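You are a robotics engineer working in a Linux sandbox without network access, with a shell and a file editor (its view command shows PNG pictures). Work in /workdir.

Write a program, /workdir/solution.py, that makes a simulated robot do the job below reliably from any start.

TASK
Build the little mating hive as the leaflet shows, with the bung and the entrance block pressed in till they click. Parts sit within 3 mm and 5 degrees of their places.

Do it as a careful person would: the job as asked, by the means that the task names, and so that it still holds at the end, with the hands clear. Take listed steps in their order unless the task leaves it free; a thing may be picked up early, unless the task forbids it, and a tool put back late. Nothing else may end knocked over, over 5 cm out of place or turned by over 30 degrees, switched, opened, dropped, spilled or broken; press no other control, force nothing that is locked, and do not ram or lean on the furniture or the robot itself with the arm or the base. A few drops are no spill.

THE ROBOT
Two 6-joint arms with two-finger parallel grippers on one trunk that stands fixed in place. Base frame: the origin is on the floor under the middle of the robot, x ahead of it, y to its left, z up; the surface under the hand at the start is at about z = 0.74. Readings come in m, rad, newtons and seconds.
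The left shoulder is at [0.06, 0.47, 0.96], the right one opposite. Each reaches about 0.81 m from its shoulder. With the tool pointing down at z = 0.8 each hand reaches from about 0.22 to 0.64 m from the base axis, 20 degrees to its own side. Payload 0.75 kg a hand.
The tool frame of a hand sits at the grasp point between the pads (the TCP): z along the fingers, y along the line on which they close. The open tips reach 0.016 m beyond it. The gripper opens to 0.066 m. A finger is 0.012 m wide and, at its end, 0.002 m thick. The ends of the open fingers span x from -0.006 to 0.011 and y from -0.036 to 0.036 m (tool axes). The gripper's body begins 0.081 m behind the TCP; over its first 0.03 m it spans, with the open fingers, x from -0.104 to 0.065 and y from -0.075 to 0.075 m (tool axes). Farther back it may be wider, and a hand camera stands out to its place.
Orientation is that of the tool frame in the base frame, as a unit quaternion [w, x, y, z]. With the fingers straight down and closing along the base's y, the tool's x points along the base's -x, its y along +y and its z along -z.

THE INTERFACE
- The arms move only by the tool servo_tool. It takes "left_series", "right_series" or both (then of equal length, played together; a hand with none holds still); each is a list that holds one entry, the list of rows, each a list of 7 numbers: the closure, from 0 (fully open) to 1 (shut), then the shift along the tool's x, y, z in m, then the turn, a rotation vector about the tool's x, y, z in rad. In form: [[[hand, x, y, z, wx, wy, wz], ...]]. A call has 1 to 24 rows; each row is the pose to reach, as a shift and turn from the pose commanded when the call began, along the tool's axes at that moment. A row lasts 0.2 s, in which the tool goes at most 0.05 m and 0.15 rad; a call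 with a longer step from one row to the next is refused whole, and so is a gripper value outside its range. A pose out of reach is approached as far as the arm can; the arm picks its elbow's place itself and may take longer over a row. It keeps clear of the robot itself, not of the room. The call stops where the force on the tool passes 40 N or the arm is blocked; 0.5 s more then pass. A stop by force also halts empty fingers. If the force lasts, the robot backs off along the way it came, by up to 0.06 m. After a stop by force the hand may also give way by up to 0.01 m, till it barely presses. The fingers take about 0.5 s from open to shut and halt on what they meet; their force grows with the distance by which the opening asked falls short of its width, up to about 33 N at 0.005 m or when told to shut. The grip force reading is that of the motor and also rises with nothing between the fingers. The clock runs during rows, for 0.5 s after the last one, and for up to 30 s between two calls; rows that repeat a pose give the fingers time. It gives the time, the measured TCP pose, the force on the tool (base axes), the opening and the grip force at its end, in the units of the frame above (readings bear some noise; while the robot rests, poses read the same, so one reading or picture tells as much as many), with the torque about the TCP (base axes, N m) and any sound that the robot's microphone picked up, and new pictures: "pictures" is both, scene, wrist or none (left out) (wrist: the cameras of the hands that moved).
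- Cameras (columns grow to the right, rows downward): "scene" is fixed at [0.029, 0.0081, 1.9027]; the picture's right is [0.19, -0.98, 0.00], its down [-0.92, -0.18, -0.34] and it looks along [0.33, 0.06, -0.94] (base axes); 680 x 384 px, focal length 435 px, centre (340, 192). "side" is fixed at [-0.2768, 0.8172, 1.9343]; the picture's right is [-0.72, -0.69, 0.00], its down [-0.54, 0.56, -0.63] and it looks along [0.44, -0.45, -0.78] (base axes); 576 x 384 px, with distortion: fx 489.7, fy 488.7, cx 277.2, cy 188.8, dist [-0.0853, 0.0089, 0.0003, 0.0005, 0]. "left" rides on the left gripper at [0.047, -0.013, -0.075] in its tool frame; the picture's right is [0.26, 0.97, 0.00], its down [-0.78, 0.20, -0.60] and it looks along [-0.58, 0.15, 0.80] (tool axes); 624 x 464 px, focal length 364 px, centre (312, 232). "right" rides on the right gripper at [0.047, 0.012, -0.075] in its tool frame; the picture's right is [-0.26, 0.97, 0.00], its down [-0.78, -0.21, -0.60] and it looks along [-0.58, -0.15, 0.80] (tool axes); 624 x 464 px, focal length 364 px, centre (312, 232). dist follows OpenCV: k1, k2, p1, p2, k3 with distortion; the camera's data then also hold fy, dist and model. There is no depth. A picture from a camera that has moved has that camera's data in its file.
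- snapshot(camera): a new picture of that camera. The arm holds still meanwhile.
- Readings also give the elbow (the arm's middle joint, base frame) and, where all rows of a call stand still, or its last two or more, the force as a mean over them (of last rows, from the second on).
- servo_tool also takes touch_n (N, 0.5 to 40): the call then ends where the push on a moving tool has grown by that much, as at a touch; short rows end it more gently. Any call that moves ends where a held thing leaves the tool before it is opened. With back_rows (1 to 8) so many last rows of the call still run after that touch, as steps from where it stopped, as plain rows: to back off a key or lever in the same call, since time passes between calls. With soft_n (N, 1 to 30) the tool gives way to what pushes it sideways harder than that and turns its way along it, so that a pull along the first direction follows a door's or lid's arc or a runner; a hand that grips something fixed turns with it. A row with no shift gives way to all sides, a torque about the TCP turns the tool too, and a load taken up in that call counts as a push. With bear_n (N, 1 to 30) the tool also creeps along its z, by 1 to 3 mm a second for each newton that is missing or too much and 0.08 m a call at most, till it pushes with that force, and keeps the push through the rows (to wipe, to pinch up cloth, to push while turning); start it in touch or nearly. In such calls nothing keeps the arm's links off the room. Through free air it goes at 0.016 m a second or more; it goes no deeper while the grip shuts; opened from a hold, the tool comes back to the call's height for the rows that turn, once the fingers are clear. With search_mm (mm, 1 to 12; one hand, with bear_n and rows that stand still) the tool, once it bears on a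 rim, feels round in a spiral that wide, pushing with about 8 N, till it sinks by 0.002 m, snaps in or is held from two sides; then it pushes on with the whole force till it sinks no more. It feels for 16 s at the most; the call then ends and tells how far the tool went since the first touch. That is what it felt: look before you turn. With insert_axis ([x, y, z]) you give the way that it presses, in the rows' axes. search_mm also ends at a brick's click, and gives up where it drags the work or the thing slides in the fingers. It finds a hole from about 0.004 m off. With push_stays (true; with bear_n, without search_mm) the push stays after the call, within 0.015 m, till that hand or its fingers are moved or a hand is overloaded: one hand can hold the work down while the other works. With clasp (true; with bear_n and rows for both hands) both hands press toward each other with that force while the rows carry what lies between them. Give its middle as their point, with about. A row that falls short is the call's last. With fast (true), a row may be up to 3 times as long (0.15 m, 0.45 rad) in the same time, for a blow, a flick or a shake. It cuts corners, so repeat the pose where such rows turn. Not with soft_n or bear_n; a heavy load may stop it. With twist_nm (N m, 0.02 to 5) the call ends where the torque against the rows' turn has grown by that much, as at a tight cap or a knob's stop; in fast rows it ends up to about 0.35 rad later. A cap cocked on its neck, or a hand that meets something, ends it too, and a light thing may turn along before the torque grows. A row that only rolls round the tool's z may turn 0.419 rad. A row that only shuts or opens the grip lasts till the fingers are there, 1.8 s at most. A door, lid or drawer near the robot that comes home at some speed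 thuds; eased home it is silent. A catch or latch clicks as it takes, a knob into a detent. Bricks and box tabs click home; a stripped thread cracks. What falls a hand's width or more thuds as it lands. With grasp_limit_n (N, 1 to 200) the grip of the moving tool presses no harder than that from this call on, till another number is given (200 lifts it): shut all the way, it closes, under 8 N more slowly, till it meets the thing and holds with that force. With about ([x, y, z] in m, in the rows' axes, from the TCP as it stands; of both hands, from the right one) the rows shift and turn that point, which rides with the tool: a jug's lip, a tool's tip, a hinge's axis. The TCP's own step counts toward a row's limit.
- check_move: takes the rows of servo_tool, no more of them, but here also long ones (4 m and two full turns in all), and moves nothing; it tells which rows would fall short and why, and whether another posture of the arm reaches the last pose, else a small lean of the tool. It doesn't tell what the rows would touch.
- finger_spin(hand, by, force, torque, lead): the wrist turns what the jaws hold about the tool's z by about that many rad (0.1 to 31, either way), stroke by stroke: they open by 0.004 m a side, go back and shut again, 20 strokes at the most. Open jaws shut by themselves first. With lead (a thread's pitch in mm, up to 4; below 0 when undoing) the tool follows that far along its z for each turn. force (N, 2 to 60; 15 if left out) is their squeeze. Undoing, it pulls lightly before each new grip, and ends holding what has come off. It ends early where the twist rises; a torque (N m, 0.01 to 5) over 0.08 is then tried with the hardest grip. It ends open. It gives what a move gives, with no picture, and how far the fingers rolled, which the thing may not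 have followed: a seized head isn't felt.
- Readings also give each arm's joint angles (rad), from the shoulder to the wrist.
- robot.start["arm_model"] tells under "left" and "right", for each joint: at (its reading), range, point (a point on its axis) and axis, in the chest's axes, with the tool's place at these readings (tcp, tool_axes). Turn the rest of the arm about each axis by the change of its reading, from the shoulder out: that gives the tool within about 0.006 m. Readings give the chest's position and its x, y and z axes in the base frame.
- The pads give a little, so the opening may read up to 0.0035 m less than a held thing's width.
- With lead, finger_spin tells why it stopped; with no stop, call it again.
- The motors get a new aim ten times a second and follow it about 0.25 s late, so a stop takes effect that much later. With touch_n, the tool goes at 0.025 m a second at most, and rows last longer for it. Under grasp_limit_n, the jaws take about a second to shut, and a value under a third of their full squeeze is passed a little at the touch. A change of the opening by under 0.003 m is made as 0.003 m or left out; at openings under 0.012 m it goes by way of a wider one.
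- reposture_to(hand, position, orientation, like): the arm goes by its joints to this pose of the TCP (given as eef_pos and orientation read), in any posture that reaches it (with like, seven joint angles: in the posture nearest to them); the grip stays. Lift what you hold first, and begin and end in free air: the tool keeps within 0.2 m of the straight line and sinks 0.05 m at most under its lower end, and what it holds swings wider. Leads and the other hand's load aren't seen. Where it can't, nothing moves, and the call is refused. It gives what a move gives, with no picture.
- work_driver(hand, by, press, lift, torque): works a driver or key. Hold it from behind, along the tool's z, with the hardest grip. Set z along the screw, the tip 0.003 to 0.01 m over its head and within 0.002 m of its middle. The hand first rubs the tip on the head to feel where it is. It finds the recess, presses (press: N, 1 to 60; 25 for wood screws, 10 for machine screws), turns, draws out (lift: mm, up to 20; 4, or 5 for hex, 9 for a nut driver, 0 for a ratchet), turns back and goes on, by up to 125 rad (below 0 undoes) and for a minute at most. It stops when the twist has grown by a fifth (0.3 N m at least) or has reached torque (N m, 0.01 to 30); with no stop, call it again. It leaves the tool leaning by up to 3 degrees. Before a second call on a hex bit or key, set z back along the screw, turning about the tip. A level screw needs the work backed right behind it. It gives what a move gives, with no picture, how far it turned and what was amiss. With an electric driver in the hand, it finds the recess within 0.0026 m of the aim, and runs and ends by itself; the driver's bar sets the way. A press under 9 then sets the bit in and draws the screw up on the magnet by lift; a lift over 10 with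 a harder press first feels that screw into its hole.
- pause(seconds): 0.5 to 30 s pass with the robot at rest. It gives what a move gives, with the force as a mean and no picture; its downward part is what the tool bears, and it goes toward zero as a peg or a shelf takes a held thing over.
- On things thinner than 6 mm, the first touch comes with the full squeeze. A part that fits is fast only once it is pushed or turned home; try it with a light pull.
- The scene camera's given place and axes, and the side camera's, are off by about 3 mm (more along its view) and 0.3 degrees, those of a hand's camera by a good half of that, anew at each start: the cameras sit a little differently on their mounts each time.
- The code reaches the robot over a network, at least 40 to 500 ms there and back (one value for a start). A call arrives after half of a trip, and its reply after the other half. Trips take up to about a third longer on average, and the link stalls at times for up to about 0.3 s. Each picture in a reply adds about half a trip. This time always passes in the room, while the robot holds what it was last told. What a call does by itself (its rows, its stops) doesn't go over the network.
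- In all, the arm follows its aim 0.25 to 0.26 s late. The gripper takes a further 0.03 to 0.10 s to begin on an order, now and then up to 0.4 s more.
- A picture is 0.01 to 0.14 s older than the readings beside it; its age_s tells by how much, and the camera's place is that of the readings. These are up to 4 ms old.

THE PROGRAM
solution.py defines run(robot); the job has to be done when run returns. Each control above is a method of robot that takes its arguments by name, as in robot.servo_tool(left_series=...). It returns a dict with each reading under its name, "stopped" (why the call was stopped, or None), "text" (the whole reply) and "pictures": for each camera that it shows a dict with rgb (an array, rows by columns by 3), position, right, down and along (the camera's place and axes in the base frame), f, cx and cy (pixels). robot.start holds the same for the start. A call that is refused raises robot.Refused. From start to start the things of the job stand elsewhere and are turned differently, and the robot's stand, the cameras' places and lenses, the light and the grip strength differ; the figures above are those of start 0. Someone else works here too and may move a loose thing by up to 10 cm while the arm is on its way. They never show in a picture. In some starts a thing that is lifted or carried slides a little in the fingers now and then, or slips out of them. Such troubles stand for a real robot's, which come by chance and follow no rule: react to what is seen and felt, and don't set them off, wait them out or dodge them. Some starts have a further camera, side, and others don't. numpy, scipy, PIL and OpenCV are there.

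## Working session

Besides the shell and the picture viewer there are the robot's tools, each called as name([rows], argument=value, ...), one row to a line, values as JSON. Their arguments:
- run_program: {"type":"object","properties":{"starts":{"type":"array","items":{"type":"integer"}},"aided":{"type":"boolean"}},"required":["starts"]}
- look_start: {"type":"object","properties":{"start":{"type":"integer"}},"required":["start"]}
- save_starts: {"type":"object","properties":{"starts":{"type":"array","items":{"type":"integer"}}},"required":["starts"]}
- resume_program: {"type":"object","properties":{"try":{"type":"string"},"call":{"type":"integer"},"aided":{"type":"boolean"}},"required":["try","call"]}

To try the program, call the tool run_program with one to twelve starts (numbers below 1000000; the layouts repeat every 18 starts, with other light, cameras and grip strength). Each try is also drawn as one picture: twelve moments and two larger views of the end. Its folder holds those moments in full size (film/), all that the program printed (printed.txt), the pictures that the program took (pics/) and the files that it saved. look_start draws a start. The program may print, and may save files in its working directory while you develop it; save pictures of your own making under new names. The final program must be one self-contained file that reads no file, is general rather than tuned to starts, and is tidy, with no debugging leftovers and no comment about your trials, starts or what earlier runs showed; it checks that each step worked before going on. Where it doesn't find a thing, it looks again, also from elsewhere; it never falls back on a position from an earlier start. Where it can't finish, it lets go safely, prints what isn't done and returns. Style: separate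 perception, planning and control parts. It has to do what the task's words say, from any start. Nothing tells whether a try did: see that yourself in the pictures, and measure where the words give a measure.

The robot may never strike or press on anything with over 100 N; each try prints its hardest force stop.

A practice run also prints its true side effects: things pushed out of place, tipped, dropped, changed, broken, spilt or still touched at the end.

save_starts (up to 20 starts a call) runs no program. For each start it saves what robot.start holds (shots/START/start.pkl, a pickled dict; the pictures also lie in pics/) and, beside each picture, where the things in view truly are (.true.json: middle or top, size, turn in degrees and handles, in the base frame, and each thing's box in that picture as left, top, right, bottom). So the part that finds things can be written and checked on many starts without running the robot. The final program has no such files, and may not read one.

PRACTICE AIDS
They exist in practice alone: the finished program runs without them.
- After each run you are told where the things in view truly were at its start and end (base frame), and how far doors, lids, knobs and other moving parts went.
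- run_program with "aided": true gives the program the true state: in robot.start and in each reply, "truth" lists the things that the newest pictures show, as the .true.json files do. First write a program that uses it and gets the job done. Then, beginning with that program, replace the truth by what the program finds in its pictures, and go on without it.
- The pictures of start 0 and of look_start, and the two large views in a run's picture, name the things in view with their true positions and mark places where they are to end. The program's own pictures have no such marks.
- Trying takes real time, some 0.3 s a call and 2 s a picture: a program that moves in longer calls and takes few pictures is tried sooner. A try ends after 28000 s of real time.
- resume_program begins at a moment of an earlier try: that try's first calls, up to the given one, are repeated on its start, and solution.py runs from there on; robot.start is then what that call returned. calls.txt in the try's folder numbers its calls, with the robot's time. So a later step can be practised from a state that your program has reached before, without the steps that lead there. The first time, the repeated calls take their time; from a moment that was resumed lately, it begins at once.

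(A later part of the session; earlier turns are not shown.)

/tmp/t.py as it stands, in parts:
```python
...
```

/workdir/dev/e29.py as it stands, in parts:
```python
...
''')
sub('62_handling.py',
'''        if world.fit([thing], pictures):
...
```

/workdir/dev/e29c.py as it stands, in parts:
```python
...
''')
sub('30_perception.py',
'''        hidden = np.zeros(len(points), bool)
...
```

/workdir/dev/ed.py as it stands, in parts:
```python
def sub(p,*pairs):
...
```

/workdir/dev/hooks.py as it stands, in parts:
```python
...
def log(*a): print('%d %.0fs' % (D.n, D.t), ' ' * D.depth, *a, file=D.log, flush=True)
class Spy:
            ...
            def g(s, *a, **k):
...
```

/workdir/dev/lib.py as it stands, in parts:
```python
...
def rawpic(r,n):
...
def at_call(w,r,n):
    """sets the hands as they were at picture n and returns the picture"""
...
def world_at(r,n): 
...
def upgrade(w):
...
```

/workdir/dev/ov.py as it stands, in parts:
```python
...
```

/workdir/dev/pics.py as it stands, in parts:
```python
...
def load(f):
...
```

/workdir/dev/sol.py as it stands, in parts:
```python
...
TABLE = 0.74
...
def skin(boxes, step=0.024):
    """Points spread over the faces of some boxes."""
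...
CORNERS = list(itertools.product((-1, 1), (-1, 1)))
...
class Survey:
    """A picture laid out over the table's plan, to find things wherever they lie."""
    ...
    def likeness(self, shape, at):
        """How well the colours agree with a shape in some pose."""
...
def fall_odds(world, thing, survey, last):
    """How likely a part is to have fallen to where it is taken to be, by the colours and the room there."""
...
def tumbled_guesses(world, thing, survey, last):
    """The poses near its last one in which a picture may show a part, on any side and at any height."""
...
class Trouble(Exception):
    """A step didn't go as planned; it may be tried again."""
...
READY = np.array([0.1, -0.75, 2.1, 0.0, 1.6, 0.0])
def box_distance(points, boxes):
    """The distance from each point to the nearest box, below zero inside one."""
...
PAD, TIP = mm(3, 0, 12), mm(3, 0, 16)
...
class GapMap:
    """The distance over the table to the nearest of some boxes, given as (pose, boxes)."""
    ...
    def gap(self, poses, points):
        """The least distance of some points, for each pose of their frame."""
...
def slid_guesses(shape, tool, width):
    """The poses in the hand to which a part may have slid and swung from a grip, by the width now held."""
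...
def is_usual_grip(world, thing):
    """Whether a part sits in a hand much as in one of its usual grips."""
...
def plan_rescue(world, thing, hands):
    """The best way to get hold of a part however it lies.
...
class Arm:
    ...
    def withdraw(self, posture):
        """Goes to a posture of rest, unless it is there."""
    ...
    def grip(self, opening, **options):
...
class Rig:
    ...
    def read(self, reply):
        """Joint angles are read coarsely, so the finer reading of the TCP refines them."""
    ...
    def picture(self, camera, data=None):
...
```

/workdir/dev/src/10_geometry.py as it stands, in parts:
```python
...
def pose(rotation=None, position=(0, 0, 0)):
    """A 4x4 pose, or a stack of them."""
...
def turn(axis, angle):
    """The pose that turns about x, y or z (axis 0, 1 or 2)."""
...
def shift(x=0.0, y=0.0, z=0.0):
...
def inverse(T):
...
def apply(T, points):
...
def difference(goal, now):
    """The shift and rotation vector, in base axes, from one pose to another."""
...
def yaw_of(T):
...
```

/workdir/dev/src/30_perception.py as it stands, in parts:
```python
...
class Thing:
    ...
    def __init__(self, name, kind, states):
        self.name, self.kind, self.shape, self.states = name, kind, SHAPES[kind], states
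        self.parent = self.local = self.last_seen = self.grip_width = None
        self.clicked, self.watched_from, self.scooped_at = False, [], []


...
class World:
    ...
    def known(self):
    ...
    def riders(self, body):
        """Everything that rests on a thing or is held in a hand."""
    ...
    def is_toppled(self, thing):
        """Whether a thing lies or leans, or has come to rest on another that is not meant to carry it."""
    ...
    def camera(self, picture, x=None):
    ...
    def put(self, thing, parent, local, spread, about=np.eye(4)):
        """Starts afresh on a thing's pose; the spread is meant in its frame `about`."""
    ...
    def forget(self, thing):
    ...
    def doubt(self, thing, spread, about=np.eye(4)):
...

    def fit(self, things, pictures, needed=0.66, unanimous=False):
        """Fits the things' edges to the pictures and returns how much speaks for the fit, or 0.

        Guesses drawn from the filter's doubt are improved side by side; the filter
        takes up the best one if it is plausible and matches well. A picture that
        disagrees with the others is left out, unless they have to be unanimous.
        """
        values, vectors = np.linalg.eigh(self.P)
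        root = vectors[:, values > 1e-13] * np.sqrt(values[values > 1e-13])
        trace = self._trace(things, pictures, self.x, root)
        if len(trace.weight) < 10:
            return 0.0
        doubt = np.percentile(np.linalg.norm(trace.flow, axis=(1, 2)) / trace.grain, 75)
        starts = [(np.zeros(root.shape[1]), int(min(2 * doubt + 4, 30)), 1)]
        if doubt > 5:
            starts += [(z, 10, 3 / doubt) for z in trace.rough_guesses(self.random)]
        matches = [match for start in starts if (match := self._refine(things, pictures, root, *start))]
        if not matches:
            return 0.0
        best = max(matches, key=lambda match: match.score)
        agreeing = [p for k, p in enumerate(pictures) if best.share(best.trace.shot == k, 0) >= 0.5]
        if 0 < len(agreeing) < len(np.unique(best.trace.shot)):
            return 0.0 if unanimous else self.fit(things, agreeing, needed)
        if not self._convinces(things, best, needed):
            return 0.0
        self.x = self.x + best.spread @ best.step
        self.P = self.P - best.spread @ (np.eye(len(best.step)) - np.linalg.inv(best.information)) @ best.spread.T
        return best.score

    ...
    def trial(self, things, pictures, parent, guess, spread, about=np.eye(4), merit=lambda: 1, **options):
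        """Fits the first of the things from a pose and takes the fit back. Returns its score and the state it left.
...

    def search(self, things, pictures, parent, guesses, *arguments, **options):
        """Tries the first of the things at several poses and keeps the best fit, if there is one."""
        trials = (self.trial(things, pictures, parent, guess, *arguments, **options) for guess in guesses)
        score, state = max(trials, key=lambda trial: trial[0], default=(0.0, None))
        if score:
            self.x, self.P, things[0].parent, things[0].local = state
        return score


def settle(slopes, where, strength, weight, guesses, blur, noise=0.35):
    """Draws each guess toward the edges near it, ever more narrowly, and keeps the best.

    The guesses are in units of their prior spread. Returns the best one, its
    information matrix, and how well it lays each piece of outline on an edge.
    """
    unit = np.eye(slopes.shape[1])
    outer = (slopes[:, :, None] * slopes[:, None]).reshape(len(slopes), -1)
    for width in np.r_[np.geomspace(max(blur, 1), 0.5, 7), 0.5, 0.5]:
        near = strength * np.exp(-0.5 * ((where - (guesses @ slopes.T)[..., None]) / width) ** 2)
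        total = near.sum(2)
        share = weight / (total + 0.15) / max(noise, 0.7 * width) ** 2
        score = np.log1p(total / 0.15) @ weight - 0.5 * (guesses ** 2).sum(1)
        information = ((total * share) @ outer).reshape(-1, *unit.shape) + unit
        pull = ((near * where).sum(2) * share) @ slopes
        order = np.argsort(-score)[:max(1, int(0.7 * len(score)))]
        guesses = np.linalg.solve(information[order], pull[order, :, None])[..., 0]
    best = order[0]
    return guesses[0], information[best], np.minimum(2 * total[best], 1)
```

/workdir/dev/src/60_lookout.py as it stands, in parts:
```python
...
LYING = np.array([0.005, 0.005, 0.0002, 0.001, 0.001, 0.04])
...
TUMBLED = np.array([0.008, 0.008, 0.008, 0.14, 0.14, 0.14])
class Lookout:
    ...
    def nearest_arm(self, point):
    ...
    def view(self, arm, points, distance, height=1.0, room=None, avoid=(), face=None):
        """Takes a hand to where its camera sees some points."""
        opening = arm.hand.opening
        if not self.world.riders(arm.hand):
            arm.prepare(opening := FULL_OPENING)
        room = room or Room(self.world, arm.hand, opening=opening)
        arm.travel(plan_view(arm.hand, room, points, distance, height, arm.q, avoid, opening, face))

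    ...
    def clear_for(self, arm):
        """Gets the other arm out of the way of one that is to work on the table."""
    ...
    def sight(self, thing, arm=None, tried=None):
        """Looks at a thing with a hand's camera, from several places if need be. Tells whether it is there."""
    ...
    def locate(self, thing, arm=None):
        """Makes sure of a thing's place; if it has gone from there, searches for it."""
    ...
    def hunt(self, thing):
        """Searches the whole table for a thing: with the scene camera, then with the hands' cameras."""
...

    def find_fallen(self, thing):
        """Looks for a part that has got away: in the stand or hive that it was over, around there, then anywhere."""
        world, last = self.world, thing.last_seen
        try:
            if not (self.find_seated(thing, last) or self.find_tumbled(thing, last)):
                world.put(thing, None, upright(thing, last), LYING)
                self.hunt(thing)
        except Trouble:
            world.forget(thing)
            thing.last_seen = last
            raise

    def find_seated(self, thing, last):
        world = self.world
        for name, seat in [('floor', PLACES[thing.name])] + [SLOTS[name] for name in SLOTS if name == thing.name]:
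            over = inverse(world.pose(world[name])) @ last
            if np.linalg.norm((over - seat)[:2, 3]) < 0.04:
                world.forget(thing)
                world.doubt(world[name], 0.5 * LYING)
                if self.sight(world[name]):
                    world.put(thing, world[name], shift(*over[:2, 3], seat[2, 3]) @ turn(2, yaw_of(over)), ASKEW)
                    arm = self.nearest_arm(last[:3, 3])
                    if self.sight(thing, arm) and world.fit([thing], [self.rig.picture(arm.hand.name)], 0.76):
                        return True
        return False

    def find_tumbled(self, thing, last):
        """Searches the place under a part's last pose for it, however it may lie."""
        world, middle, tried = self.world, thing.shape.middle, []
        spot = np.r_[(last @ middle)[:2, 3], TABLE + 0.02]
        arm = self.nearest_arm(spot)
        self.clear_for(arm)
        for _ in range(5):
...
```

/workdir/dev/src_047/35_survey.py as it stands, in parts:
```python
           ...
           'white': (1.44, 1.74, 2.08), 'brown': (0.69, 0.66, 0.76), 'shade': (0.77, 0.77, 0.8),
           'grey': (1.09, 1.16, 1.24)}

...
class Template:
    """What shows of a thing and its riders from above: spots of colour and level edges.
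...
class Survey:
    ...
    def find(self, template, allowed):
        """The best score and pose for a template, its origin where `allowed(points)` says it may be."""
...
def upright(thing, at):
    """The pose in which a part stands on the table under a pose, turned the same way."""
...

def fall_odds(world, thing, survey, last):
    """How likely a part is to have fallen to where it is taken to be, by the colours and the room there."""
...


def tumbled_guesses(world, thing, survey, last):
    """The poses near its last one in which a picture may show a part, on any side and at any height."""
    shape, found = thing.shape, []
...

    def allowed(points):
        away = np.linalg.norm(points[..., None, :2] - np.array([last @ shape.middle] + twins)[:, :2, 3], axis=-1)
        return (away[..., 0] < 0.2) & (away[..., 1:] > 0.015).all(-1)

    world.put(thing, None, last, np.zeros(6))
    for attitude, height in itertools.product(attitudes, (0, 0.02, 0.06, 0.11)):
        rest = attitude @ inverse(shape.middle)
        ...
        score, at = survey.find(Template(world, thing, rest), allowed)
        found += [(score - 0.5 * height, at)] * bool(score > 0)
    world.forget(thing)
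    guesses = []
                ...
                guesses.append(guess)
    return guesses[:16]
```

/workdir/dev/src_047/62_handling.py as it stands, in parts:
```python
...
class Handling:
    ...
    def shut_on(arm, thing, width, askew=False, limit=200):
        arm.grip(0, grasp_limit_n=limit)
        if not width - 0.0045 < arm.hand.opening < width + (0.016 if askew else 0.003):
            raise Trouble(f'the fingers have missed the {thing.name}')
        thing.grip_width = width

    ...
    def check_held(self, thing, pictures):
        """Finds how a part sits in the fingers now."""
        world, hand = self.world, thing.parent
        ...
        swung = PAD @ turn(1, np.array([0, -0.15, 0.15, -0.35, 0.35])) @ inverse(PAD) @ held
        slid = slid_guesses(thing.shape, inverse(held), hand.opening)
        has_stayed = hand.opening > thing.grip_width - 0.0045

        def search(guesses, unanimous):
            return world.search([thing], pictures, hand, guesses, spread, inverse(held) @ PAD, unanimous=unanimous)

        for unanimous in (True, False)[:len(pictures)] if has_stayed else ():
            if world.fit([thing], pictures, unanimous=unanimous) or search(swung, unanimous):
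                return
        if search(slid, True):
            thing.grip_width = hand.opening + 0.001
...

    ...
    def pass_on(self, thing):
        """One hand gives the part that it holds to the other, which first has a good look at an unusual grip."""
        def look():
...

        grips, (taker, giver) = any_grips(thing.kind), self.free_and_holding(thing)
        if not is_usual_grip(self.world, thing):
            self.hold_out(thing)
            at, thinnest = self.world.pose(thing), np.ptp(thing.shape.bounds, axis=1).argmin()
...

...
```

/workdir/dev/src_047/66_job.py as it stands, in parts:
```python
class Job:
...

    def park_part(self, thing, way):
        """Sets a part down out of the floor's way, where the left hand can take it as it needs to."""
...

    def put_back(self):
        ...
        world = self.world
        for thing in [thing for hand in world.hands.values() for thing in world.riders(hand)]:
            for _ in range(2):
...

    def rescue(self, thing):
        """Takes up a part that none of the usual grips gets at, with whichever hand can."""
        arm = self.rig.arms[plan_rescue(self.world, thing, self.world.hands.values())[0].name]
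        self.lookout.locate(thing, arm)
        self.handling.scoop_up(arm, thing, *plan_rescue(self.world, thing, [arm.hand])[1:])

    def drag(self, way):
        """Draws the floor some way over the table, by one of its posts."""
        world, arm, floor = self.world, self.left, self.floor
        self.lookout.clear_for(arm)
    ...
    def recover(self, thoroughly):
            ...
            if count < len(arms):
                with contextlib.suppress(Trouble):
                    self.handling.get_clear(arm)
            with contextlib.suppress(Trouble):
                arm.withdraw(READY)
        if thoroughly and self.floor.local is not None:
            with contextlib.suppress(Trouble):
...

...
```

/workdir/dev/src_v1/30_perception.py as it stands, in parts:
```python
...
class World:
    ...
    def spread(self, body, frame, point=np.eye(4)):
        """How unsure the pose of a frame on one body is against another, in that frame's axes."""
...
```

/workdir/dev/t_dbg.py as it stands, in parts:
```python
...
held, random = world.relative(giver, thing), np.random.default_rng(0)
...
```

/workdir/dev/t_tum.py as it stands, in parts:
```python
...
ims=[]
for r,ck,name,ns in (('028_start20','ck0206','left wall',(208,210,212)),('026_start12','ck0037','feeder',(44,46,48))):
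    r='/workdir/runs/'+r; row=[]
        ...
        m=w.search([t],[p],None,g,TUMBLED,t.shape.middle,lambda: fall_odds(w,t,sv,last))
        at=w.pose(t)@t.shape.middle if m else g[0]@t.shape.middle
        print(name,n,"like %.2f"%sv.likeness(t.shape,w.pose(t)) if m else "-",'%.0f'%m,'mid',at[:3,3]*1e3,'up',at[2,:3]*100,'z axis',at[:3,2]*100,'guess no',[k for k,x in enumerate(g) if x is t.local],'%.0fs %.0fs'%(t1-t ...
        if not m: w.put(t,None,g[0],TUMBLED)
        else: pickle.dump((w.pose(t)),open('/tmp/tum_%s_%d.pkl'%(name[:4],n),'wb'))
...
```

```bash
cd /workdir/dev; cp /tmp/t.py t_sw.py; python t_sw.py; cd ..; for d in runs/048_start6[3-8] runs/030_start5[0-3]; do grep -A9 " pass_on " $d/log.txt | grep -E "close err" | sed -E 's/.*lean ([0-9]+) pad \[ *([-0-9.]+) +([-0-9.]+).*/\1@\3/' | tr '\n' ' '; echo -n "| "; done; echo; for d in runs/048_start6[3-8] runs/030_start5[0-3]; do grep -B5 " pass_on " $d/log.txt | grep -E "close err" | sed -E 's/.*lean ([0-9]+) pad \[ *([-0-9.]+) +([-0-9.]+).*/\1@\3/' | tr '\n' ' '; echo -n "| "; done; grep -h "held moved" runs/048_start6[3-8]/log.txt | sed 's/  */ /g' | tr -d '[]' | awk '{if ($9>70||$9<-70) printf "%s ",$9}'
```

```text
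12.322080523747792
0 0 28.4 [  -6.6    0.1   10.1  -34.5 -126.   -26.8]
0 -0.15 29.0 [  -6.2    0.2    9.9  -28.4 -127.6  -22.5]
0 0.15 20.2 [ -1.5   0.4   6.  -27.9   1.5 -17.7]
0 -0.35 25.9 [  -1.     0.1    2.9  -24.7 -388.1  -23.5]
0 0.35 18.4 [ -2.7   0.5   5.5  -6.  310.2  21.8]
0 -0.6 23.3 [  -0.6    0.3    1.2   -3.6 -404.5    3.4]
0 0.6 14.3 [ -0.3   0.2  -0.2 -42.5 514.6  50.8]
-0.008 0 28.8 [  -5.5    0.2   10.1  -27.6 -169.9  -25.6]
-0.008 -0.15 29.3 [  -5.6    0.3    9.1  -25.3 -171.9  -24.8]
-0.008 0.15 24.0 [ -1.8   0.4   6.8 -27.6 -20.9 -19.1]
-0.008 -0.35 27.4 [  -4.     0.1    8.3  -30.3 -222.7  -25.9]
-0.008 0.35 19.8 [ -4.8   0.3   9.2  14.6 336.2  37.4]
-0.008 -0.6 15.7 [  -3.7   -0.2    6.5  -21.1 -489.2  -14.9]
-0.008 0.6 17.8 [ -0.3   0.   14.7 -45.5 733.6  57.2]
22@-22. 22@0. 22@-12. 22@-12. 11@0. 20@0. | 22@-22. 22@0. 11@0. 11@0. 11@0. 20@0. | 22@-22. 11@0. 11@0. 11@0. 11@0. 20@0. | 22@-22. 11@0. 11@0. 11@0. 11@0. 20@0. | 22@-22. 22@0. 22@-12. 11@0. 11@0. 20@0. | 22@-22. 11@0. 11@0. 11@0. 11@0. 20@0. | 22@-22. 11@0. 11@0. 11@0. 11@0. 20@0. | 22@-22. 22@0. 22@-12. 22@-12. 22@-12. 20@0. | 22@-22. 22@0. 22@-12. 22@-12. 11@0. 40@0. | 22@-22. 22@0. 22@-12. 11@0. 11@0. 20@0. | 
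44@12. 44@43. 44@22. 44@22. 44@-43. 40@0. | 44@12. 44@43. 44@-43. 44@-43. 44@-43. 40@0. | 44@12. 44@-43. 44@-43. 44@-43. 44@-43. 40@0. | 44@12. 44@-43. 44@-43. 44@43. 44@43. 40@0. | 44@12. 44@22. 44@22. 44@-43. 44@-43. 40@0. | 44@12. 44@-43. 44@-43. 44@-43. 44@-43. 40@0. | 44@12. 44@-43. 44@-43. 44@-43. 44@-43. 40@0. | 44@12. 44@43. 44@22. 44@22. 44@22. 40@0. | 44@12. 44@43. 44@22. 44@22. 44@-43. 20@0. | 44@12. 44@43. 44@22. 44@-43. 44@-43. 40@0. | 70.6 73.5 87. -97.8 70.2 -228.8 108.3 104.2 
```

```bash
cd /workdir; awk '$1>=533 && $1<=600' runs/048_start62/log.txt | grep -vE "s-FAIL|CHECKPOINT" | cut -c1-130 | sed 's/  */ /g' | awk '/s-fit/{n++; if(n%6!=1) next} {print}' | head -40; grep snapshot runs/048_start62/calls.txt | awk '$1>535 && $1<590{printf "%s ",$1}'
```

```text
534 994s fit floor [534] 0.92 chi 7/14 fl0.92x219 ba0.87x125 le1.00x22 ri0.99x35 fr0.96x126 fe0.88x68 
534 994s build excluder
534 994s pass_on excluder
534 994s MEET no 24/150 pad [ 0. -22. -7.] z [ 0. 0.5 -0.8] y [-1. 0. 0.] w 12 at [ 300. -40. 1017.] up [ 0. 0. 100.]
535 1000s !! ['heard: thud', 'stopped in row 15 (right hand): the held thing left the tool; the commanded pose is now the measu
535 1000s TROUBLE in pass_on stopped in row 15 (right hand): the held thing left the tool; the commanded pose is now the measur
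535 1000s recover
541 1012s build excluder
541 1012s find_fallen excluder
541 1012s find_tumbled excluder
543 1015s s-fit excluder [543] 0.71 chi 4/6 ex0.71x25 =4
543 1015s sight excluder right
545 1033s FAIL excluder [545] 0.33 chi 6/6 ex0.33x85 
547 1037s FAIL excluder [547] 0.40 chi 9/6 ex0.40x74 
549 1041s FAIL excluder [549] 0.25 chi 3/6 ex0.25x79 
553 1062s sight excluder right
555 1081s FAIL excluder [555] 0.49 chi 1/6 ex0.49x67 
557 1085s FAIL excluder [557] 0.35 chi 3/6 ex0.35x52 
560 1093s FAIL excluder [560] 0.35 chi 5/6 ex0.35x54 
562 1096s s-fit excluder [562] 0.85 chi 9/4 ex0.85x11 =3
562 1096s s-fit excluder [562] 0.76 chi 3/6 ex0.76x17 =5
562 1096s sight excluder right
564 1111s FAIL excluder [564] 0.39 chi 2/6 ex0.39x60 
566 1116s FAIL excluder [566] 0.35 chi 5/6 ex0.35x69 
568 1121s FAIL excluder [568] 0.63 chi 5/6 ex0.63x81 
568 1121s sight excluder right
570 1125s FAIL excluder [570] 0.31 chi 2/6 ex0.31x70 
572 1129s FAIL excluder [572] 0.28 chi 2/6 ex0.28x81 
574 1132s FAIL excluder [574] 0.35 chi 8/6 ex0.35x62 
576 1136s s-fit excluder [576] 1.00 chi 7/6 ex1.00x24 =12
576 1136s s-fit excluder [576] 0.80 chi 3/6 ex0.80x24 =9
576 1136s sight excluder right
578 1153s FAIL excluder [578] 0.54 chi 20/6 ex0.54x62 
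578 1153s sight excluder right
580 1158s FAIL excluder [580] 0.49 chi 6/6 ex0.49x74 
580 1158s hunt excluder
584 1171s det excluder 0.46 @278 -319 0
584 1171s sight excluder
586 1175s FAIL excluder [586] 0.62 chi 27/6 ex0.62x76 
586 1175s det excluder 0.43 @269 -286 0
543 545 547 549 551 553 555 557 560 562 564 566 568 570 572 574 576 578 580 584 586 588 
```

```bash
cd /workdir/dev; python ov.py 48 62 3 r543 r545 r551 r553 r562 r576; python - <<'EOF'
from lib import *
w=world_at('/workdir/runs/048_start62','ck0541'); print((w['excluder'].last_seen)[:3].round(3))
im=cv2.imread('/workdir/view/w.png'); cv2.imwrite('/workdir/view/w.png',cv2.resize(im,None,fx=.75,fy=.75,interpolation=cv2.INTER_AREA))
EOF
```

```text
[[-0.9  0.1 -0.5  0.4]
 [-0.4 -0.8  0.4 -0.4]
 [-0.4  0.5  0.8  1. ]]
```

View /workdir/view/w.png

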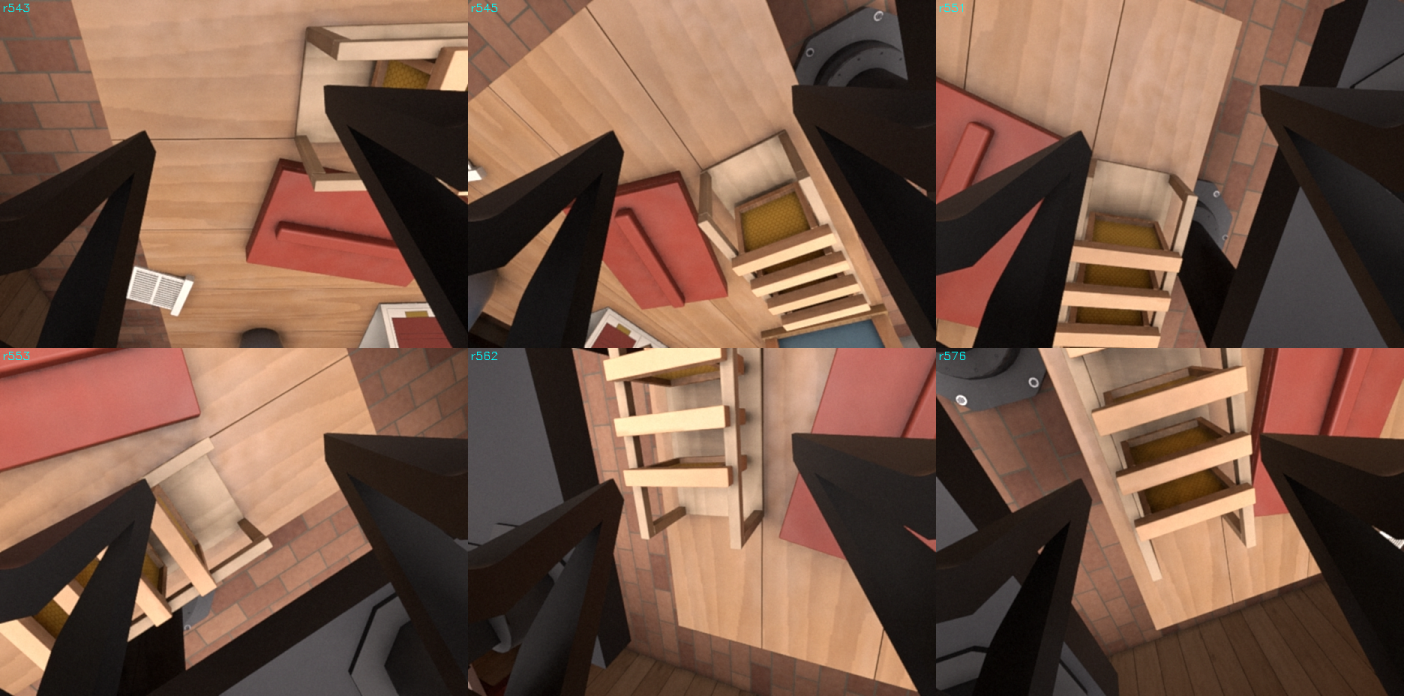

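```bash
cd /workdir; awk '/build crown/{f=1} f{print}' runs/048_start61/log.txt | grep -vE "s-FAIL|s-fit|CHECKPOINT" | cut -c1-170 | sed 's/  */ /g' | head -32
```

```text
732 1076s build crown
733 1076s glance rack 0.60 ~9/-180, roof 0.79 ~3/0
733 1076s sight crown left
737 1087s fit crown [737] 0.90 chi 4/6 cr0.90x119 
737 1087s pick left crown
740 1094s fit crown [740] 0.89 chi 5/6 cr0.89x97 
743 1098s close err [-0.1 -1.6 0.5 5.5 3.2 -3.1] lean 0 pad [ 0. 0. 15.] q [ 14 43 207 0 64 -156] width 17.4
746 1100s fit crown [746] 0.90 chi 3/6 cr0.90x93 
746 1100s held moved [ 1.2 -0.4 0.5 0.9 -8.6 9.5] w 17.4
746 1100s WELL crown off 1.5 0.01 gap 12.7 cost 0.0
747 1103s !! ['stopped in row 4 (left hand): the held thing left the tool; the commanded pose is now the measured one'] ('left', [0.418, 0.4191, 0.8826], [2.8, 0.7, 1.0
747 1103s TROUBLE in build stopped in row 4 (left hand): the held thing left the tool; the commanded pose is now the measured one
747 1103s recover
752 1111s build crown
752 1111s find_fallen crown
752 1111s find_tumbled crown
756 1143s sight crown left
758 1174s fit crown [758] 0.79 chi 5/6 cr0.79x70 
758 1174s sight crown left
760 1180s fit crown [760] 0.92 chi 11/6 cr0.92x89 
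761 1180s glance floor 0.54 ~8/1, rack 0.61 ~6/-180, holder 0.60 ~6/-178, roof 0.79 ~3/-180
761 1180s rescue crown
761 1180s RESCUE crown mid [421.1 424.1 742.2] up [ 0.5 2.3 -100. ] left no 1014/14 pad [52. 59. 4.] z [-0. -1. 0.] y [-0. 0. -1.] w 8 slant 42 open 66
761 1180s sight crown left
763 1210s fit crown [763] 0.93 chi 3/6 cr0.93x90 
763 1210s RESCUE crown mid [421. 424. 742.] up [ 0.4 2.2 -100. ] left no 1120/14 pad [88. 59. 4.] z [-0. -1. 0.] y [0. 0. 1.] w 8 slant -42 open 66
763 1210s scoop_up left crown 0.066
768 1235s FAIL crown [768] 0.75 chi 45/6 cr0.75x116 
773 1242s close err [ -0.2 -16. 20. -723.2 -3.4 -5.9] lean 90 pad [87.5 59. 4. ] q [ 60 43 268 -263 77 -160] width 0.0
773 1242s TROUBLE in scoop_up the fingers have missed the crown
773 1242s recover
782 1270s glance floor 0.54 ~8/-1, rack 0.62 ~12/-180, holder 0.60 ~6/-178, bung 0.80 ~9/173, roof 0.80 ~0/0
```

```bash
cd /workdir/dev; python ov.py 48 61 3 746 758 760 763 768 r782; python - <<'EOF'
import cv2
im=cv2.imread('/workdir/view/w.png'); cv2.imwrite('/workdir/view/w.png',cv2.resize(im,None,fx=.75,fy=.75,interpolation=cv2.INTER_AREA))
EOF
```

```text
(no output)
```

View /workdir/view/w.png

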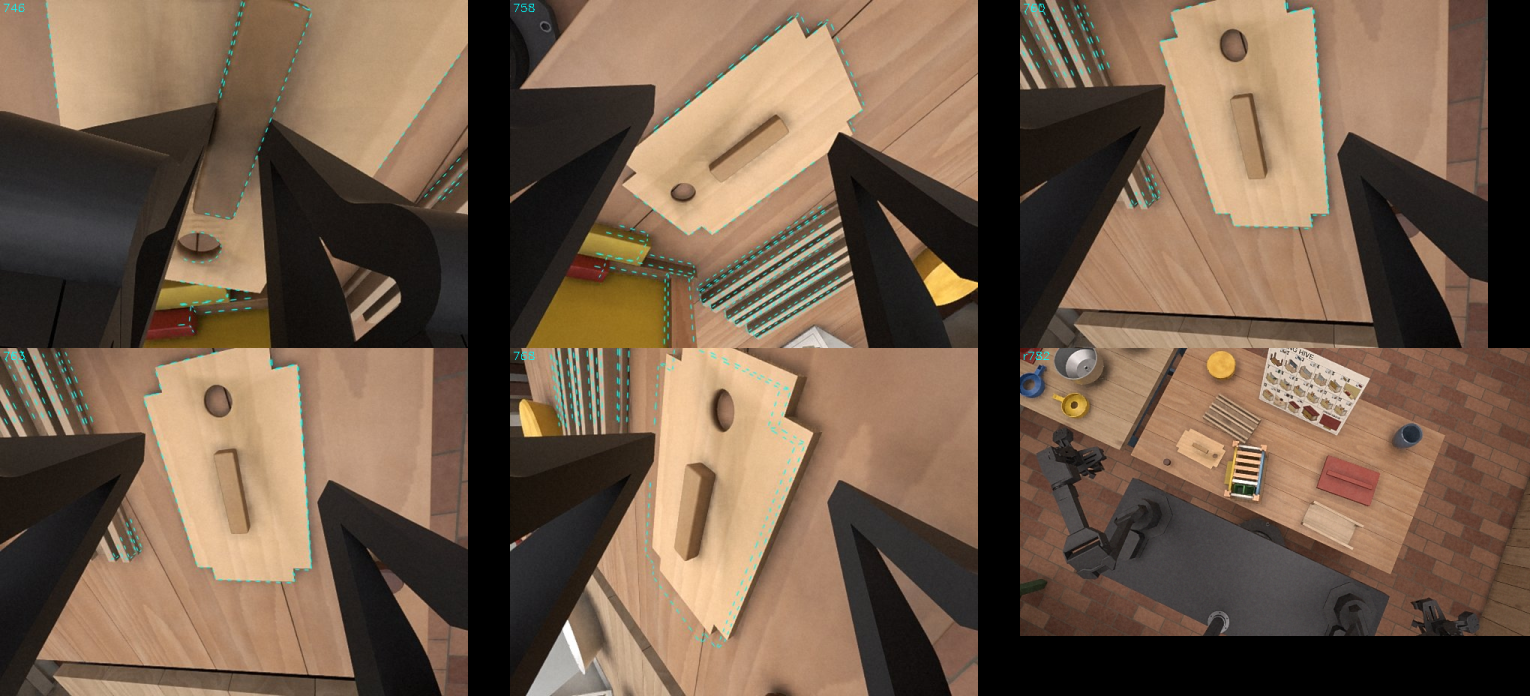

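```bash
cd /workdir; awk '$1>=752 && $1<=757' runs/048_start61/log.txt | cut -c1-130 | sed 's/  */ /g' | grep -v s-FAIL | head -12; cd dev; cat > t_cr.py <<'EOF'
from lib import *
import copy
np.set_printoptions(suppress=True,precision=1,linewidth=200)
r='/workdir/runs/048_start61'; n=int(sys.argv[1])
w=upgrade(world_at(r,'ck0752')); t=w['crown']; last=t.last_seen; p=at_call(w,r,n); print(last[:3,3]*1e3,np.degrees(yaw_of(last)))
sv=Survey(p,w.camera(p)); g=tumbled_guesses(w,t,sv,last)
for x in g:
    s,st=w.trial([t],[p],None,x,TUMBLED,t.shape.middle)
    w2=copy.deepcopy(w); w2.x,w2.P,_,w2['crown'].local=st; at=w2.pose(w2['crown'])
    print((x@t.shape.middle)[:3,3]*1e3,'%.0f'%np.degrees(yaw_of(x)),x[2,:3],'%.1f'%s, *([(at@t.shape.middle)[:3,3]*1e3,'odds %.2f like %.2f'%(fall_odds(w2,w2['crown'],sv,last),sv.likeness(t.shape,at))] if s else []))
EOF
python t_cr.py 756
```

```text
752 1111s CHECKPOINT crown
752 1111s build crown
752 1111s find_fallen crown
752 1111s find_tumbled crown
756 1143s s-fit crown [756] 0.96 chi 1/6 cr0.96x85 =33
756 1143s s-fit crown [756] 0.96 chi 1/6 cr0.96x85 =33
756 1143s sight crown left
[419.8 422.1 853.7] -98.6226714203909
[413.  464.  846.3] -104 [0.7 0.  0.7] 0.0
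[413.  464.  846.3] 76 [0.7 0.  0.7] 0.0
[407.  452.  886.3] -95 [0.7 0.  0.7] 0.0
[407.  452.  886.3] 85 [0.7 0.  0.7] 0.0
[407.  452.  886.3] 85 [-0.7  0.   0.7] 0.0
[407.  452.  886.3] -95 [-0.7  0.   0.7] 0.0
[413.  461.  846.3] 76 [-0.7  0.   0.7] 0.0
[413.  461.  846.3] -104 [-0.7  0.   0.7] 0.0
[419. 428. 751.] 83 [ 0.  0. -1.] 32.8 [420.9 427.5 745. ] odds 0.10 like 0.35
[419. 428. 751.] -97 [ 0.  0. -1.] 32.7 [420.9 427.5 745. ] odds 0.10 like 0.35
[356. 464. 851.] -180 [-1.  0.  0.] 0.0
[356. 464. 851.] 0 [-1.  0.  0.] 0.0
[365. 485. 824.] 85 [ 0. -1.  0.] 0.0
[365. 485. 824.] -95 [ 0. -1.  0.] 0.0
[419. 497. 851.] 86 [1. 0. 0.] 0.0
[419. 497. 851.] -94 [1. 0. 0.] 0.0
```

```bash
cd /workdir; python - <<'EOF'
import re,glob,collections,numpy as np
d=collections.defaultdict(list)
for f in glob.glob('runs/048_start6[3-8]/log.txt'):
    for l in open(f):
        m=re.search(r' fit ([a-z ]+?)( \d)? \[(\d+(, \d+)?)\] ([01]\.\d+) chi \S+ (\S+) (\||$)',l)
        if m and m[1] not in ('floor','rack','holder'): d[m[1]].append(float(m[5]))
for k,v in d.items(): print(k,len(v),np.percentile(v,[5,25,50]).round(2),'%d'%(np.sum(np.array(v)<.86)/6),end='; ')
EOF
grep -h "END cpu" runs/048_start6*/log.txt | cut -c1-30 | tr '\n' ' '; cd dev; python - <<'EOF'
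from lib import *
p=load(rawpic('/workdir/runs/048_start62',543)); im=np.asarray(p['rgb'],float)
ex=im[368:400,180:230].reshape(-1,3).mean(0); tb=im[230:330,220:320].reshape(-1,3).mean(0); print((ex+10)/(tb+10)*100)
EOF
grep -n "    def detect" -A16 src/60_lookout.py; grep -n "def withdraw" -A14 src/50_control.py
```

```text
feeder 129 [0.84 0.89 0.91] 1; block 61 [0.92 0.96 1.  ] 0; bung 62 [0.83 0.9  0.93] 1; back wall 29 [0.86 0.93 0.96] 0; left wall 32 [0.89 0.93 0.94] 0; right wall 30 [0.91 0.96 0.98] 0; front wall 33 [0.93 0.95 0.96] 0; excluder 56 [0.82 0.89 0.92] 1; frame 211 [0.83 0.88 0.91] 3; crown 43 [0.8  0.84 0.87] 2; roof 43 [0.86 0.89 0.92] 0; 859 1532s  END cpu 369 ['crown 685 1456s  END cpu 260 ['exclu 870 1365s  END cpu 189 [] 850 1490s  END cpu 176 [] 888 1678s  END cpu 206 [] 1013 1685s  END cpu 249 [] 907 1676s  END cpu 214 [] 888 1642s  END cpu 217 [] [103.2 129.2 162.3]
38:    def detect(self, survey, thing, around=None, within=0.14, ruled_out=()):
39-        """Searches a picture for a thing that stands on the table, clear of the others and of some poses."""
40-        others = GapMap([(self.world.pose(other), other.shape.bounds[None])
41-                         for other in self.world.lying() if other is not thing]
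42-                        + [(at, thing.shape.bounds[None]) for at in ruled_out])
43-
44-        def allowed(points):
45-            near = around is None or np.linalg.norm(points[..., :2] - around[:2, 3], axis=-1) < within
46-            free = others.gap(np.eye(4), points[..., None, :]) > 0.008
47-            return near & free & (points[..., 1] < self.world.left_edge)
48-
49-        return survey.find(Template(self.world, thing), allowed)
50-
51-    def first_survey(self):
52-        world, unsure = self.world, []
53-        world.keep_out = [np.array([(0.2, 1), (-1, 1), (0, 0.9)])]
54-        self.park()
104:    def withdraw(self, posture):
105-        """Goes to a posture of rest, unless it is there."""
106-        if np.abs(self.q - posture).max() > 0.2:
107-            self.travel(posture)
108-
109-    def error(self, goal, point=np.eye(4)):
110-        """How far a frame that rides with the tool is from where the tool's goal puts it."""
111-        return difference(goal @ point, self.pose @ point)
112-
113-    def settle(self, goal, within=0.001, point=np.eye(4), tries=5):
114-        """Corrects the pose till the readings agree with the goal."""
115-        for _ in range(tries):
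116-            error = self.error(goal, point)
117-            off = max(np.linalg.norm(error * [1, 1, 0.5, 0, 0, 0]), 0.08 * np.linalg.norm(error[3:]))
118-            if off < within or self.is_pressing:
```

```bash
cd /workdir/dev; cat > /tmp/e8.py <<'EOF'
from ed import sub
sub('30_perception.py','def fit(self, things, pictures, needed=0.66, unanimous=False):','def fit(self, things, pictures, needed=0.66, unanimous=False, keep=True):',
'''        takes up the best one if it is plausible and matches well. A picture that
        disagrees with the others is left out, unless they have to be unanimous.''','''        keeps the best one if it is plausible and matches well. A picture that
        disagrees with the others is left out, unless they have to be unanimous.''',
'self.fit(things, agreeing, needed)','self.fit(things, agreeing, needed, keep=keep)',
'''        self.x = self.x + best.spread @ best.step
        self.P = self.P - best.spread @ (np.eye(len(best.step)) - np.linalg.inv(best.information)) @ best.spread.T
''','''        if keep:
            self.x = self.x + best.spread @ best.step
            self.P = self.P - best.spread @ (np.eye(len(best.step)) - np.linalg.inv(best.information)) @ best.spread.T
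''',
'''    def search(self, things, pictures, parent, guesses, *arguments, **options):
        """Tries the first of the things at several poses and keeps the best fit, if there is one."""''','''    def search(self, things, pictures, parent, guesses, *arguments, beating=0.0, **options):
        """Tries the first of the things at several poses and keeps the best fit, if it beats some score."""''',
'''        if score:
            self.x, self.P, things[0].parent, things[0].local = state
        return score
''','''        if score <= beating:
            return 0.0
        self.x, self.P, things[0].parent, things[0].local = state
        return score
''',
'self.clicked, self.watched_from, self.scooped_at = False, [], []','self.clicked = self.was_missed = False\n        self.watched_from, self.scooped_at = [], []')
sub('62_handling.py','''        """Finds how a part sits in the fingers now."""''','''        """Finds how a part sits in the fingers now. Unless it is plainly as before, other poses are tried too."""''',
'''        slid = slid_guesses(''','''        moved = np.r_[swung, shift(*-0.009 * world.pose(hand)[2, :3]) @ swung[:3]]
        slid = slid_guesses(''',
'''        def search(guesses, unanimous):
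            return world.search([thing], pictures, hand, guesses, spread, inverse(held) @ PAD, unanimous=unanimous)

        for unanimous in (True, False)[:len(pictures)] if has_stayed else ():
            if world.fit([thing], pictures, unanimous=unanimous) or search(swung, unanimous):
                return
        if search(slid, True):''','''        def search(guesses, **options):
            return world.search([thing], pictures, hand, guesses, spread, inverse(held) @ PAD, **options)

        for unanimous in (True, False)[:len(pictures)] if has_stayed else ():
            fit = functools.partial(world.fit, [thing], pictures, unanimous=unanimous)
            if fit(0.86) or search(moved, unanimous=unanimous, beating=1.2 * fit(keep=False) + 2) or fit():
                return
        if search(slid, unanimous=True):''',
'''        if not width - 0.0045 < arm.hand.opening < width + (0.016 if askew else 0.003):
            raise''','''        thing.was_missed = not width - 0.0045 < arm.hand.opening < width + (0.016 if askew else 0.003)
        if thing.was_missed:
            raise''',
'''        """One hand gives the part that it holds to the other, which first has a good look at an unusual grip."""''','''        """One hand gives the part that it holds to the other, which first has a good look if the grip is in doubt."""''',
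'''        if not is_usual_grip(self.world, thing):
''','''        if thing.was_missed or not is_usual_grip(self.world, thing):
''')
sub('66_job.py','''            with contextlib.suppress(Trouble):
                arm.withdraw(READY)
''','''            if not self.world.riders(arm.hand):
                with contextlib.suppress(Trouble):
                    arm.withdraw(READY)
''','''        if thoroughly and self.floor.local is not None:''','''        if thoroughly and self.floor.local is not None and not self.held():''',
'''    def park_part(self''','''    def held(self):
        return [thing for hand in self.world.hands.values() for thing in self.world.riders(hand)]

    def park_part(self''',
'''        for thing in [thing for hand in world.hands.values() for thing in world.riders(hand)]:''','''        for thing in self.held():''',
'''        arm = self.rig.arms[plan_rescue(self.world, thing, self.world.hands.values())[0].name]
        self.lookout.locate(thing, arm)
''','''        try:
            arm = self.rig.arms[plan_rescue(self.world, thing, self.world.hands.values())[0].name]
        except Trouble:
            self.world.forget(thing)
            raise
        self.lookout.locate(thing, arm)
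''')
sub('35_survey.py',"""'grey': (1.09, 1.16, 1.24)}""","""'grey': (1.09, 1.16, 1.24), 'steel': (1.03, 1.29, 1.62)}""")
s=open('src/35_survey.py').read()
a=s.index('def fall_odds('); b=s.index('def tumbled_guesses(')
s=s[:a]+'''def can_rest(world, thing, at, slack):
    """Whether a part could rest in a pose, give or take some distance: it neither floats nor is sunk in anything."""
    points = apply(at, skin(thing.shape.body + [0.0014, -0.0014], 0.015))
    gaps = np.min([box_distance(apply(inverse(world.pose(other)), points), other.shape.body)
                   for other in world.known() if other is not thing], axis=0)
    height = points[:, 2].min() - TABLE
    return np.mean(gaps < -0.001) < 0.08 + 6 * slack and -slack < height and min(height, gaps.min()) < slack + 0.008


def fall_odds(world, thing, survey, last):
    """How likely a part is to have fallen to where it is taken to be, by the colours and the room there."""
    at = world.pose(thing)
    likeness = max(survey.likeness(thing.shape, at) - 0.15, 0)
    return can_rest(world, thing, at, 0.01) * likeness * (1 - 0.1 * np.linalg.norm(difference(at, last)[3:]))


'''+s[b:]
open('src/35_survey.py','w').write(s)
sub('35_survey.py','''def tumbled_guesses(world, thing, survey, last):
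    """The poses near its last one in which a picture may show a part, on any side and at any height."""''','''def tumbled_guesses(world, thing, survey, spot):
    """The poses around a spot in which a picture may show a part, on any side and at any height."""''',
'''np.array([last @ shape.middle] + twins)[:, :2, 3]''','''np.array([shift(*spot)] + twins)[:, :2, 3]''',
'''    world.put(thing, None, last, np.zeros(6))
    for attitude, height in itertools.product(attitudes, (0, 0.02, 0.06, 0.11)):''','''    last = thing.last_seen
    world.put(thing, None, last, np.zeros(6))
    for attitude, height in itertools.product(attitudes, (0, 0.02, 0.06, 0.11)):''',
'''        found += [(score - 0.5 * height, at)] * bool(score > 0)
''','''        if score > 0 and can_rest(world, thing, at, 0.025):
            found.append((score - 0.5 * height + (attitude is attitudes[0] and not height), at))
''')
s=open('src/60_lookout.py').read()
a=s.index('    def find_fallen('); b=s.index('    def find_seated(')
s=s[:a]+'''    def find_fallen(self, thing):
        """Looks for a part that has got away: in the stand or hive that it was over, under there, then farther off."""
        world, last = self.world, thing.last_seen
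        under = np.r_[(last @ thing.shape.middle)[:2, 3], TABLE + 0.02]
        around = np.clip(under + 0.17 * np.c_[CORNERS, np.zeros(4)], (0.3, -0.5, 0), (0.65, 0.65, 1))
        is_found = False
        try:
            is_found = (self.find_seated(thing, last) or self.find_tumbled(thing, last, under, 4)
                        or self.find_standing(thing, last)
                        or any(self.find_tumbled(thing, last, spot, 2) for spot in around))
        finally:
            if not is_found:
                world.forget(thing)
                thing.last_seen = last
        if not is_found:
            raise Trouble(f'the {thing.name} cannot be found')

    def find_standing(self, thing, last):
        if thing.kind != 'excluder':
            with contextlib.suppress(Trouble):
                self.world.put(thing, None, upright(thing, last), LYING)
                self.hunt(thing)
                return can_rest(self.world, thing, self.world.pose(thing), 0.004)
        return False

'''+s[b:]
a=s.index('    def find_tumbled(')
s=s[:a]+'''    def find_tumbled(self, thing, last, spot, looks):
        """Searches the table around a spot for a part, however it may lie."""
        world, middle, arm, aim, tried = self.world, thing.shape.middle, self.nearest_arm(spot), spot, []
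        self.clear_for(arm)
        for _ in range(looks):
            world.forget(thing)
            self.view(arm, aim + 0.07 * np.c_[CORNERS + [(0, 0)], np.zeros(5)], 0.3, 1.3, avoid=tried)
            tried.append(arm.q)
            pictures = [self.rig.picture(arm.hand.name)]
            survey = Survey(pictures[0], world.camera(pictures[0]))
            guesses, odds = tumbled_guesses(world, thing, survey, spot), lambda: fall_odds(world, thing, survey, last)
            aim = (guesses[len(guesses) > 2 and 2] @ middle)[:3, 3] if guesses and aim is spot else spot
            if world.search([thing], pictures, None, guesses, TUMBLED, middle, odds):
                views = [arm.q]
                is_seen = all(self.sight(thing, arm, views) for _ in range(2))
                if is_seen and can_rest(world, thing, world.pose(thing), 0.004):
                    if not world.is_toppled(thing):
                        world.put(thing, None, upright(thing, world.pose(thing)), 0.5 * LYING)
                    return True
        return False


'''
open('src/60_lookout.py','w').write(s)
sub('35_survey.py','''            found.append((score - 0.5 * height + (attitude is attitudes[0] and not height), at))
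''','''            found.append((score - 0.5 * height, at))
''','''    return guesses[:16]''','''    standing = [guess for guess in guesses[14:] if np.allclose(guess, upright(thing, guess))]
    return guesses[:14] + standing''')
sub('60_lookout.py','guesses[len(guesses) > 2 and 2]','guesses[0]')
EOF
cp /tmp/e8.py e_tmp.py; python e_tmp.py; cd ..; dev/build.sh; cd dev; sed -i 's/tumbled_guesses(w,t,sv,last)/tumbled_guesses(w,t,sv,(last@t.shape.middle)[:3,3])/' t_cr.py t_tum.py; python t_cr.py 756 | grep odds; python - <<'EOF'
s=open('t_tum.py').read()
s=s.replace("(('028_start20','ck0206','left wall',(208,210,212)),","(('028_start20','ck0206','left wall',(208,210,212)),('024_start23','ck0201','front wall',(204,206,208)),")
s=s.replace("else g[0]@t.shape.middle","else last").replace("if not m: w.put(t,None,g[0],TUMBLED)","if not m: w.put(t,None,last,TUMBLED)").replace("'z axis',at[:3,2]*100,","len(g),can_rest(w,t,w.pose(t),.004) if m else '',")
open('t_tum.py','w').write(s)
EOF
timeout 500 python t_tum.py
```

```text
[419. 428. 751.] 83 [ 0.  0. -1.] 32.9 [420.9 427.5 745. ] odds 0.14 like 0.35
[419. 428. 751.] -97 [ 0.  0. -1.] 32.7 [420.9 427.5 745. ] odds 0.14 like 0.35
left wall 208 like 0.18 0 mid [546.6 476.  809.5] up [  0.3  -2.3 100. ] 14 True guess no [7] 12s 2s
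left wall 210 like 0.74 6 mid [457.1 495.1 761.2] up [ -1.7 -99.2  12.3] 14 True guess no [0] 13s 4s
left wall 212 like 0.87 11 mid [457.1 494.3 762.2] up [  0.7 -98.6  16.4] 14 True guess no [3] 11s 4s
front wall 204 like 0.66 21 mid [605.2 357.7 770.6] up [ -0.1 100.   -0.5] 16 True guess no [4] 18s 6s
front wall 206 like 0.65 34 mid [606.6 356.2 771.1] up [ -0. 100.  -0.] 16 True guess no [4] 18s 6s
front wall 208 like 0.59 23 mid [605.9 354.6 770.3] up [ -0.3 100.    0.3] 16 True guess no [4] 19s 5s
feeder 44 like 0.80 9 mid [346.6 -66.2 771.7] up [-93.9  -1.6  34.2] 16 True guess no [7] 10s 6s
feeder 46 like 0.68 11 mid [352.  -68.1 770.2] up [-93.9  -7.5  33.4] 16 False guess no [2] 10s 6s
feeder 48 like 0.49 5 mid [339.9 -75.8 787.2] up [-93.4  33.4 -12.4] 14 True guess no [1] 10s 5s
```

```bash
cd /workdir/dev; cat > e_tmp.py <<'EOF'
s=open('src/35_survey.py').read()
a=s.index('def tumbled_guesses(')
s=s[:a]+'''def tumbled_guesses(world, thing, survey, spot):
    """The poses around a spot in which a picture may show a part, on any side and at any height."""
    shape, found = thing.shape, []
    others = [(world.pose(other), other) for other in world.known() if other is not thing]
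    twins = [at @ shape.middle for at, other in others if other.kind == thing.kind]
    attitudes = [np.eye(4), turn(0, np.pi)] + [turn(axis, k * np.pi / 4) for axis in (0, 1) for k in (-2, -1, 1, 2)]

    def allowed(points):
        away = np.linalg.norm(points[..., None, :2] - np.array([shift(*spot)] + twins)[:, :2, 3], axis=-1)
        return (away[..., 0] < 0.2) & (away[..., 1:] > 0.015).all(-1) & (taller.gap(np.eye(4), points[..., None, :]) > 0)

    world.put(thing, None, thing.last_seen, np.zeros(6))
    for attitude, height in itertools.product(attitudes, (0, 0.02, 0.06, 0.11)):
        rest = attitude @ inverse(shape.middle)
        rest = shift(z=height - apply(rest, shape.corners)[:, 2].min()) @ rest
        top = TABLE + apply(rest, shape.corners)[:, 2].max() + 0.015
        taller = GapMap([(at, other.shape.bulk[at[2, 3] + other.shape.bulk[:, 2, 1] > top]) for at, other in others])
        score, at = survey.find(Template(world, thing, rest), allowed)
        if score > 0 and can_rest(world, thing, at, 0.025):
            found.append((score - 0.5 * height, at))
    world.forget(thing)
    flips, guesses = np.array([np.eye(4)] + [turn(axis, np.pi) for axis in range(3)]), []
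    for _, at in sorted(found, key=lambda entry: -entry[0]):
        for guess in at @ shape.middle @ flips:
            if all(np.linalg.norm(difference(guess, other) / ([0.03] * 3 + [0.4] * 3)) > 1 for other in guesses):
                guesses.append(guess)
    return [guess @ inverse(shape.middle) for guess in guesses[:28]]


'''
open('src/35_survey.py','w').write(s)
from ed import sub
sub('35_survey.py','''        return (away[..., 0] < 0.2) & (away[..., 1:] > 0.015).all(-1) & (taller.gap(np.eye(4), points[..., None, :]) > 0)
''','''        in_the_open = taller.gap(np.eye(4), points[..., None, :]) > 0
        return (away[..., 0] < 0.2) & (away[..., 1:] > 0.015).all(-1) & in_the_open
''')
EOF
python e_tmp.py; cd ..; dev/build.sh; cd dev; python t_cr.py 756 | grep odds; sed -i "s/('026_start12','ck0037','feeder',(44,46,48)))/('026_start12','ck0037','feeder',(44,46,48)))/" t_tum.py; timeout 500 python t_tum.py; python - <<'EOF'
from lib import *
np.set_printoptions(suppress=True,precision=0,linewidth=200)
r='/workdir/runs/048_start62'
w=upgrade(world_at(r,'ck0541')); t=w['excluder']; last=t.last_seen; p=at_call(w,r,543)
sv=Survey(p,w.camera(p)); g=tumbled_guesses(w,t,sv,np.array([0.6,-0.5,0.76])); print(len(g),[(x@t.shape.middle)[:3,3]*1e3 for x in g[::4]])
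m=w.search([t],[p],None,g,TUMBLED,t.shape.middle,lambda: fall_odds(w,t,sv,last)); print(m, m and (w.pose(t)@t.shape.middle)[:3,3]*1e3)
EOF
```

```text
[419. 428. 751.] 83 [ 0.  0. -1.] 32.9 [420.9 427.5 745. ] odds 0.14 like 0.35
[419. 428. 751.] 83 [ 0. -0.  1.] 33.5 [421.8 425.5 753.6] odds 0.13 like 0.34
[419. 428. 751.] -97 [0. 0. 1.] 46.5 [421.7 425.5 753.5] odds 0.19 like 0.34
[419. 428. 751.] -97 [ 0. -0. -1.] 32.9 [420.9 427.5 745. ] odds 0.14 like 0.35
left wall 208 like 0.20 0 mid [543.2 474.6 812.4] up [   0.     0.1 -100. ] 28 True guess no [9] 12s 6s
left wall 210 like 0.74 6 mid [457.1 495.1 761.2] up [ -1.7 -99.2  12.3] 28 True guess no [0] 12s 8s
left wall 212 like 0.87 11 mid [457.1 494.3 762.2] up [  0.7 -98.6  16.4] 28 True guess no [3] 11s 8s
front wall 204 like 0.66 21 mid [605.4 357.5 770.7] up [ -0.1 100.   -0.5] 28 True guess no [3] 18s 10s
front wall 206 like 0.65 34 mid [606.4 356.1 771. ] up [  0.  100.    0.1] 28 True guess no [3] 17s 10s
front wall 208 like 0.60 23 mid [605.3 354.7 769.9] up [ -0.3 100.    0.5] 28 True guess no [3] 18s 10s
feeder 44 like 0.74 5 mid [341.9 -67.  776.9] up [94.5 32.4 -5.4] 28 True guess no [1] 10s 10s
feeder 46 like 0.63 13 mid [350.6 -69.5 776.6] up [-93.9   1.1  34.3] 28 True guess no [19] 9s 8s
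feeder 48 like 0.49 5 mid [339.9 -75.8 787.2] up [-93.4  33.4 -12.4] 28 True guess no [1] 10s 8s
28 [array([ 599., -457.,  799.]), array([ 581., -304.,  839.]), array([ 419., -415.,  812.]), array([ 626., -460.,  779.]), array([ 431., -409.,  788.]), array([ 446., -457.,  794.]), array([ 482., -346.,  854.])]
0.0 0.0
```

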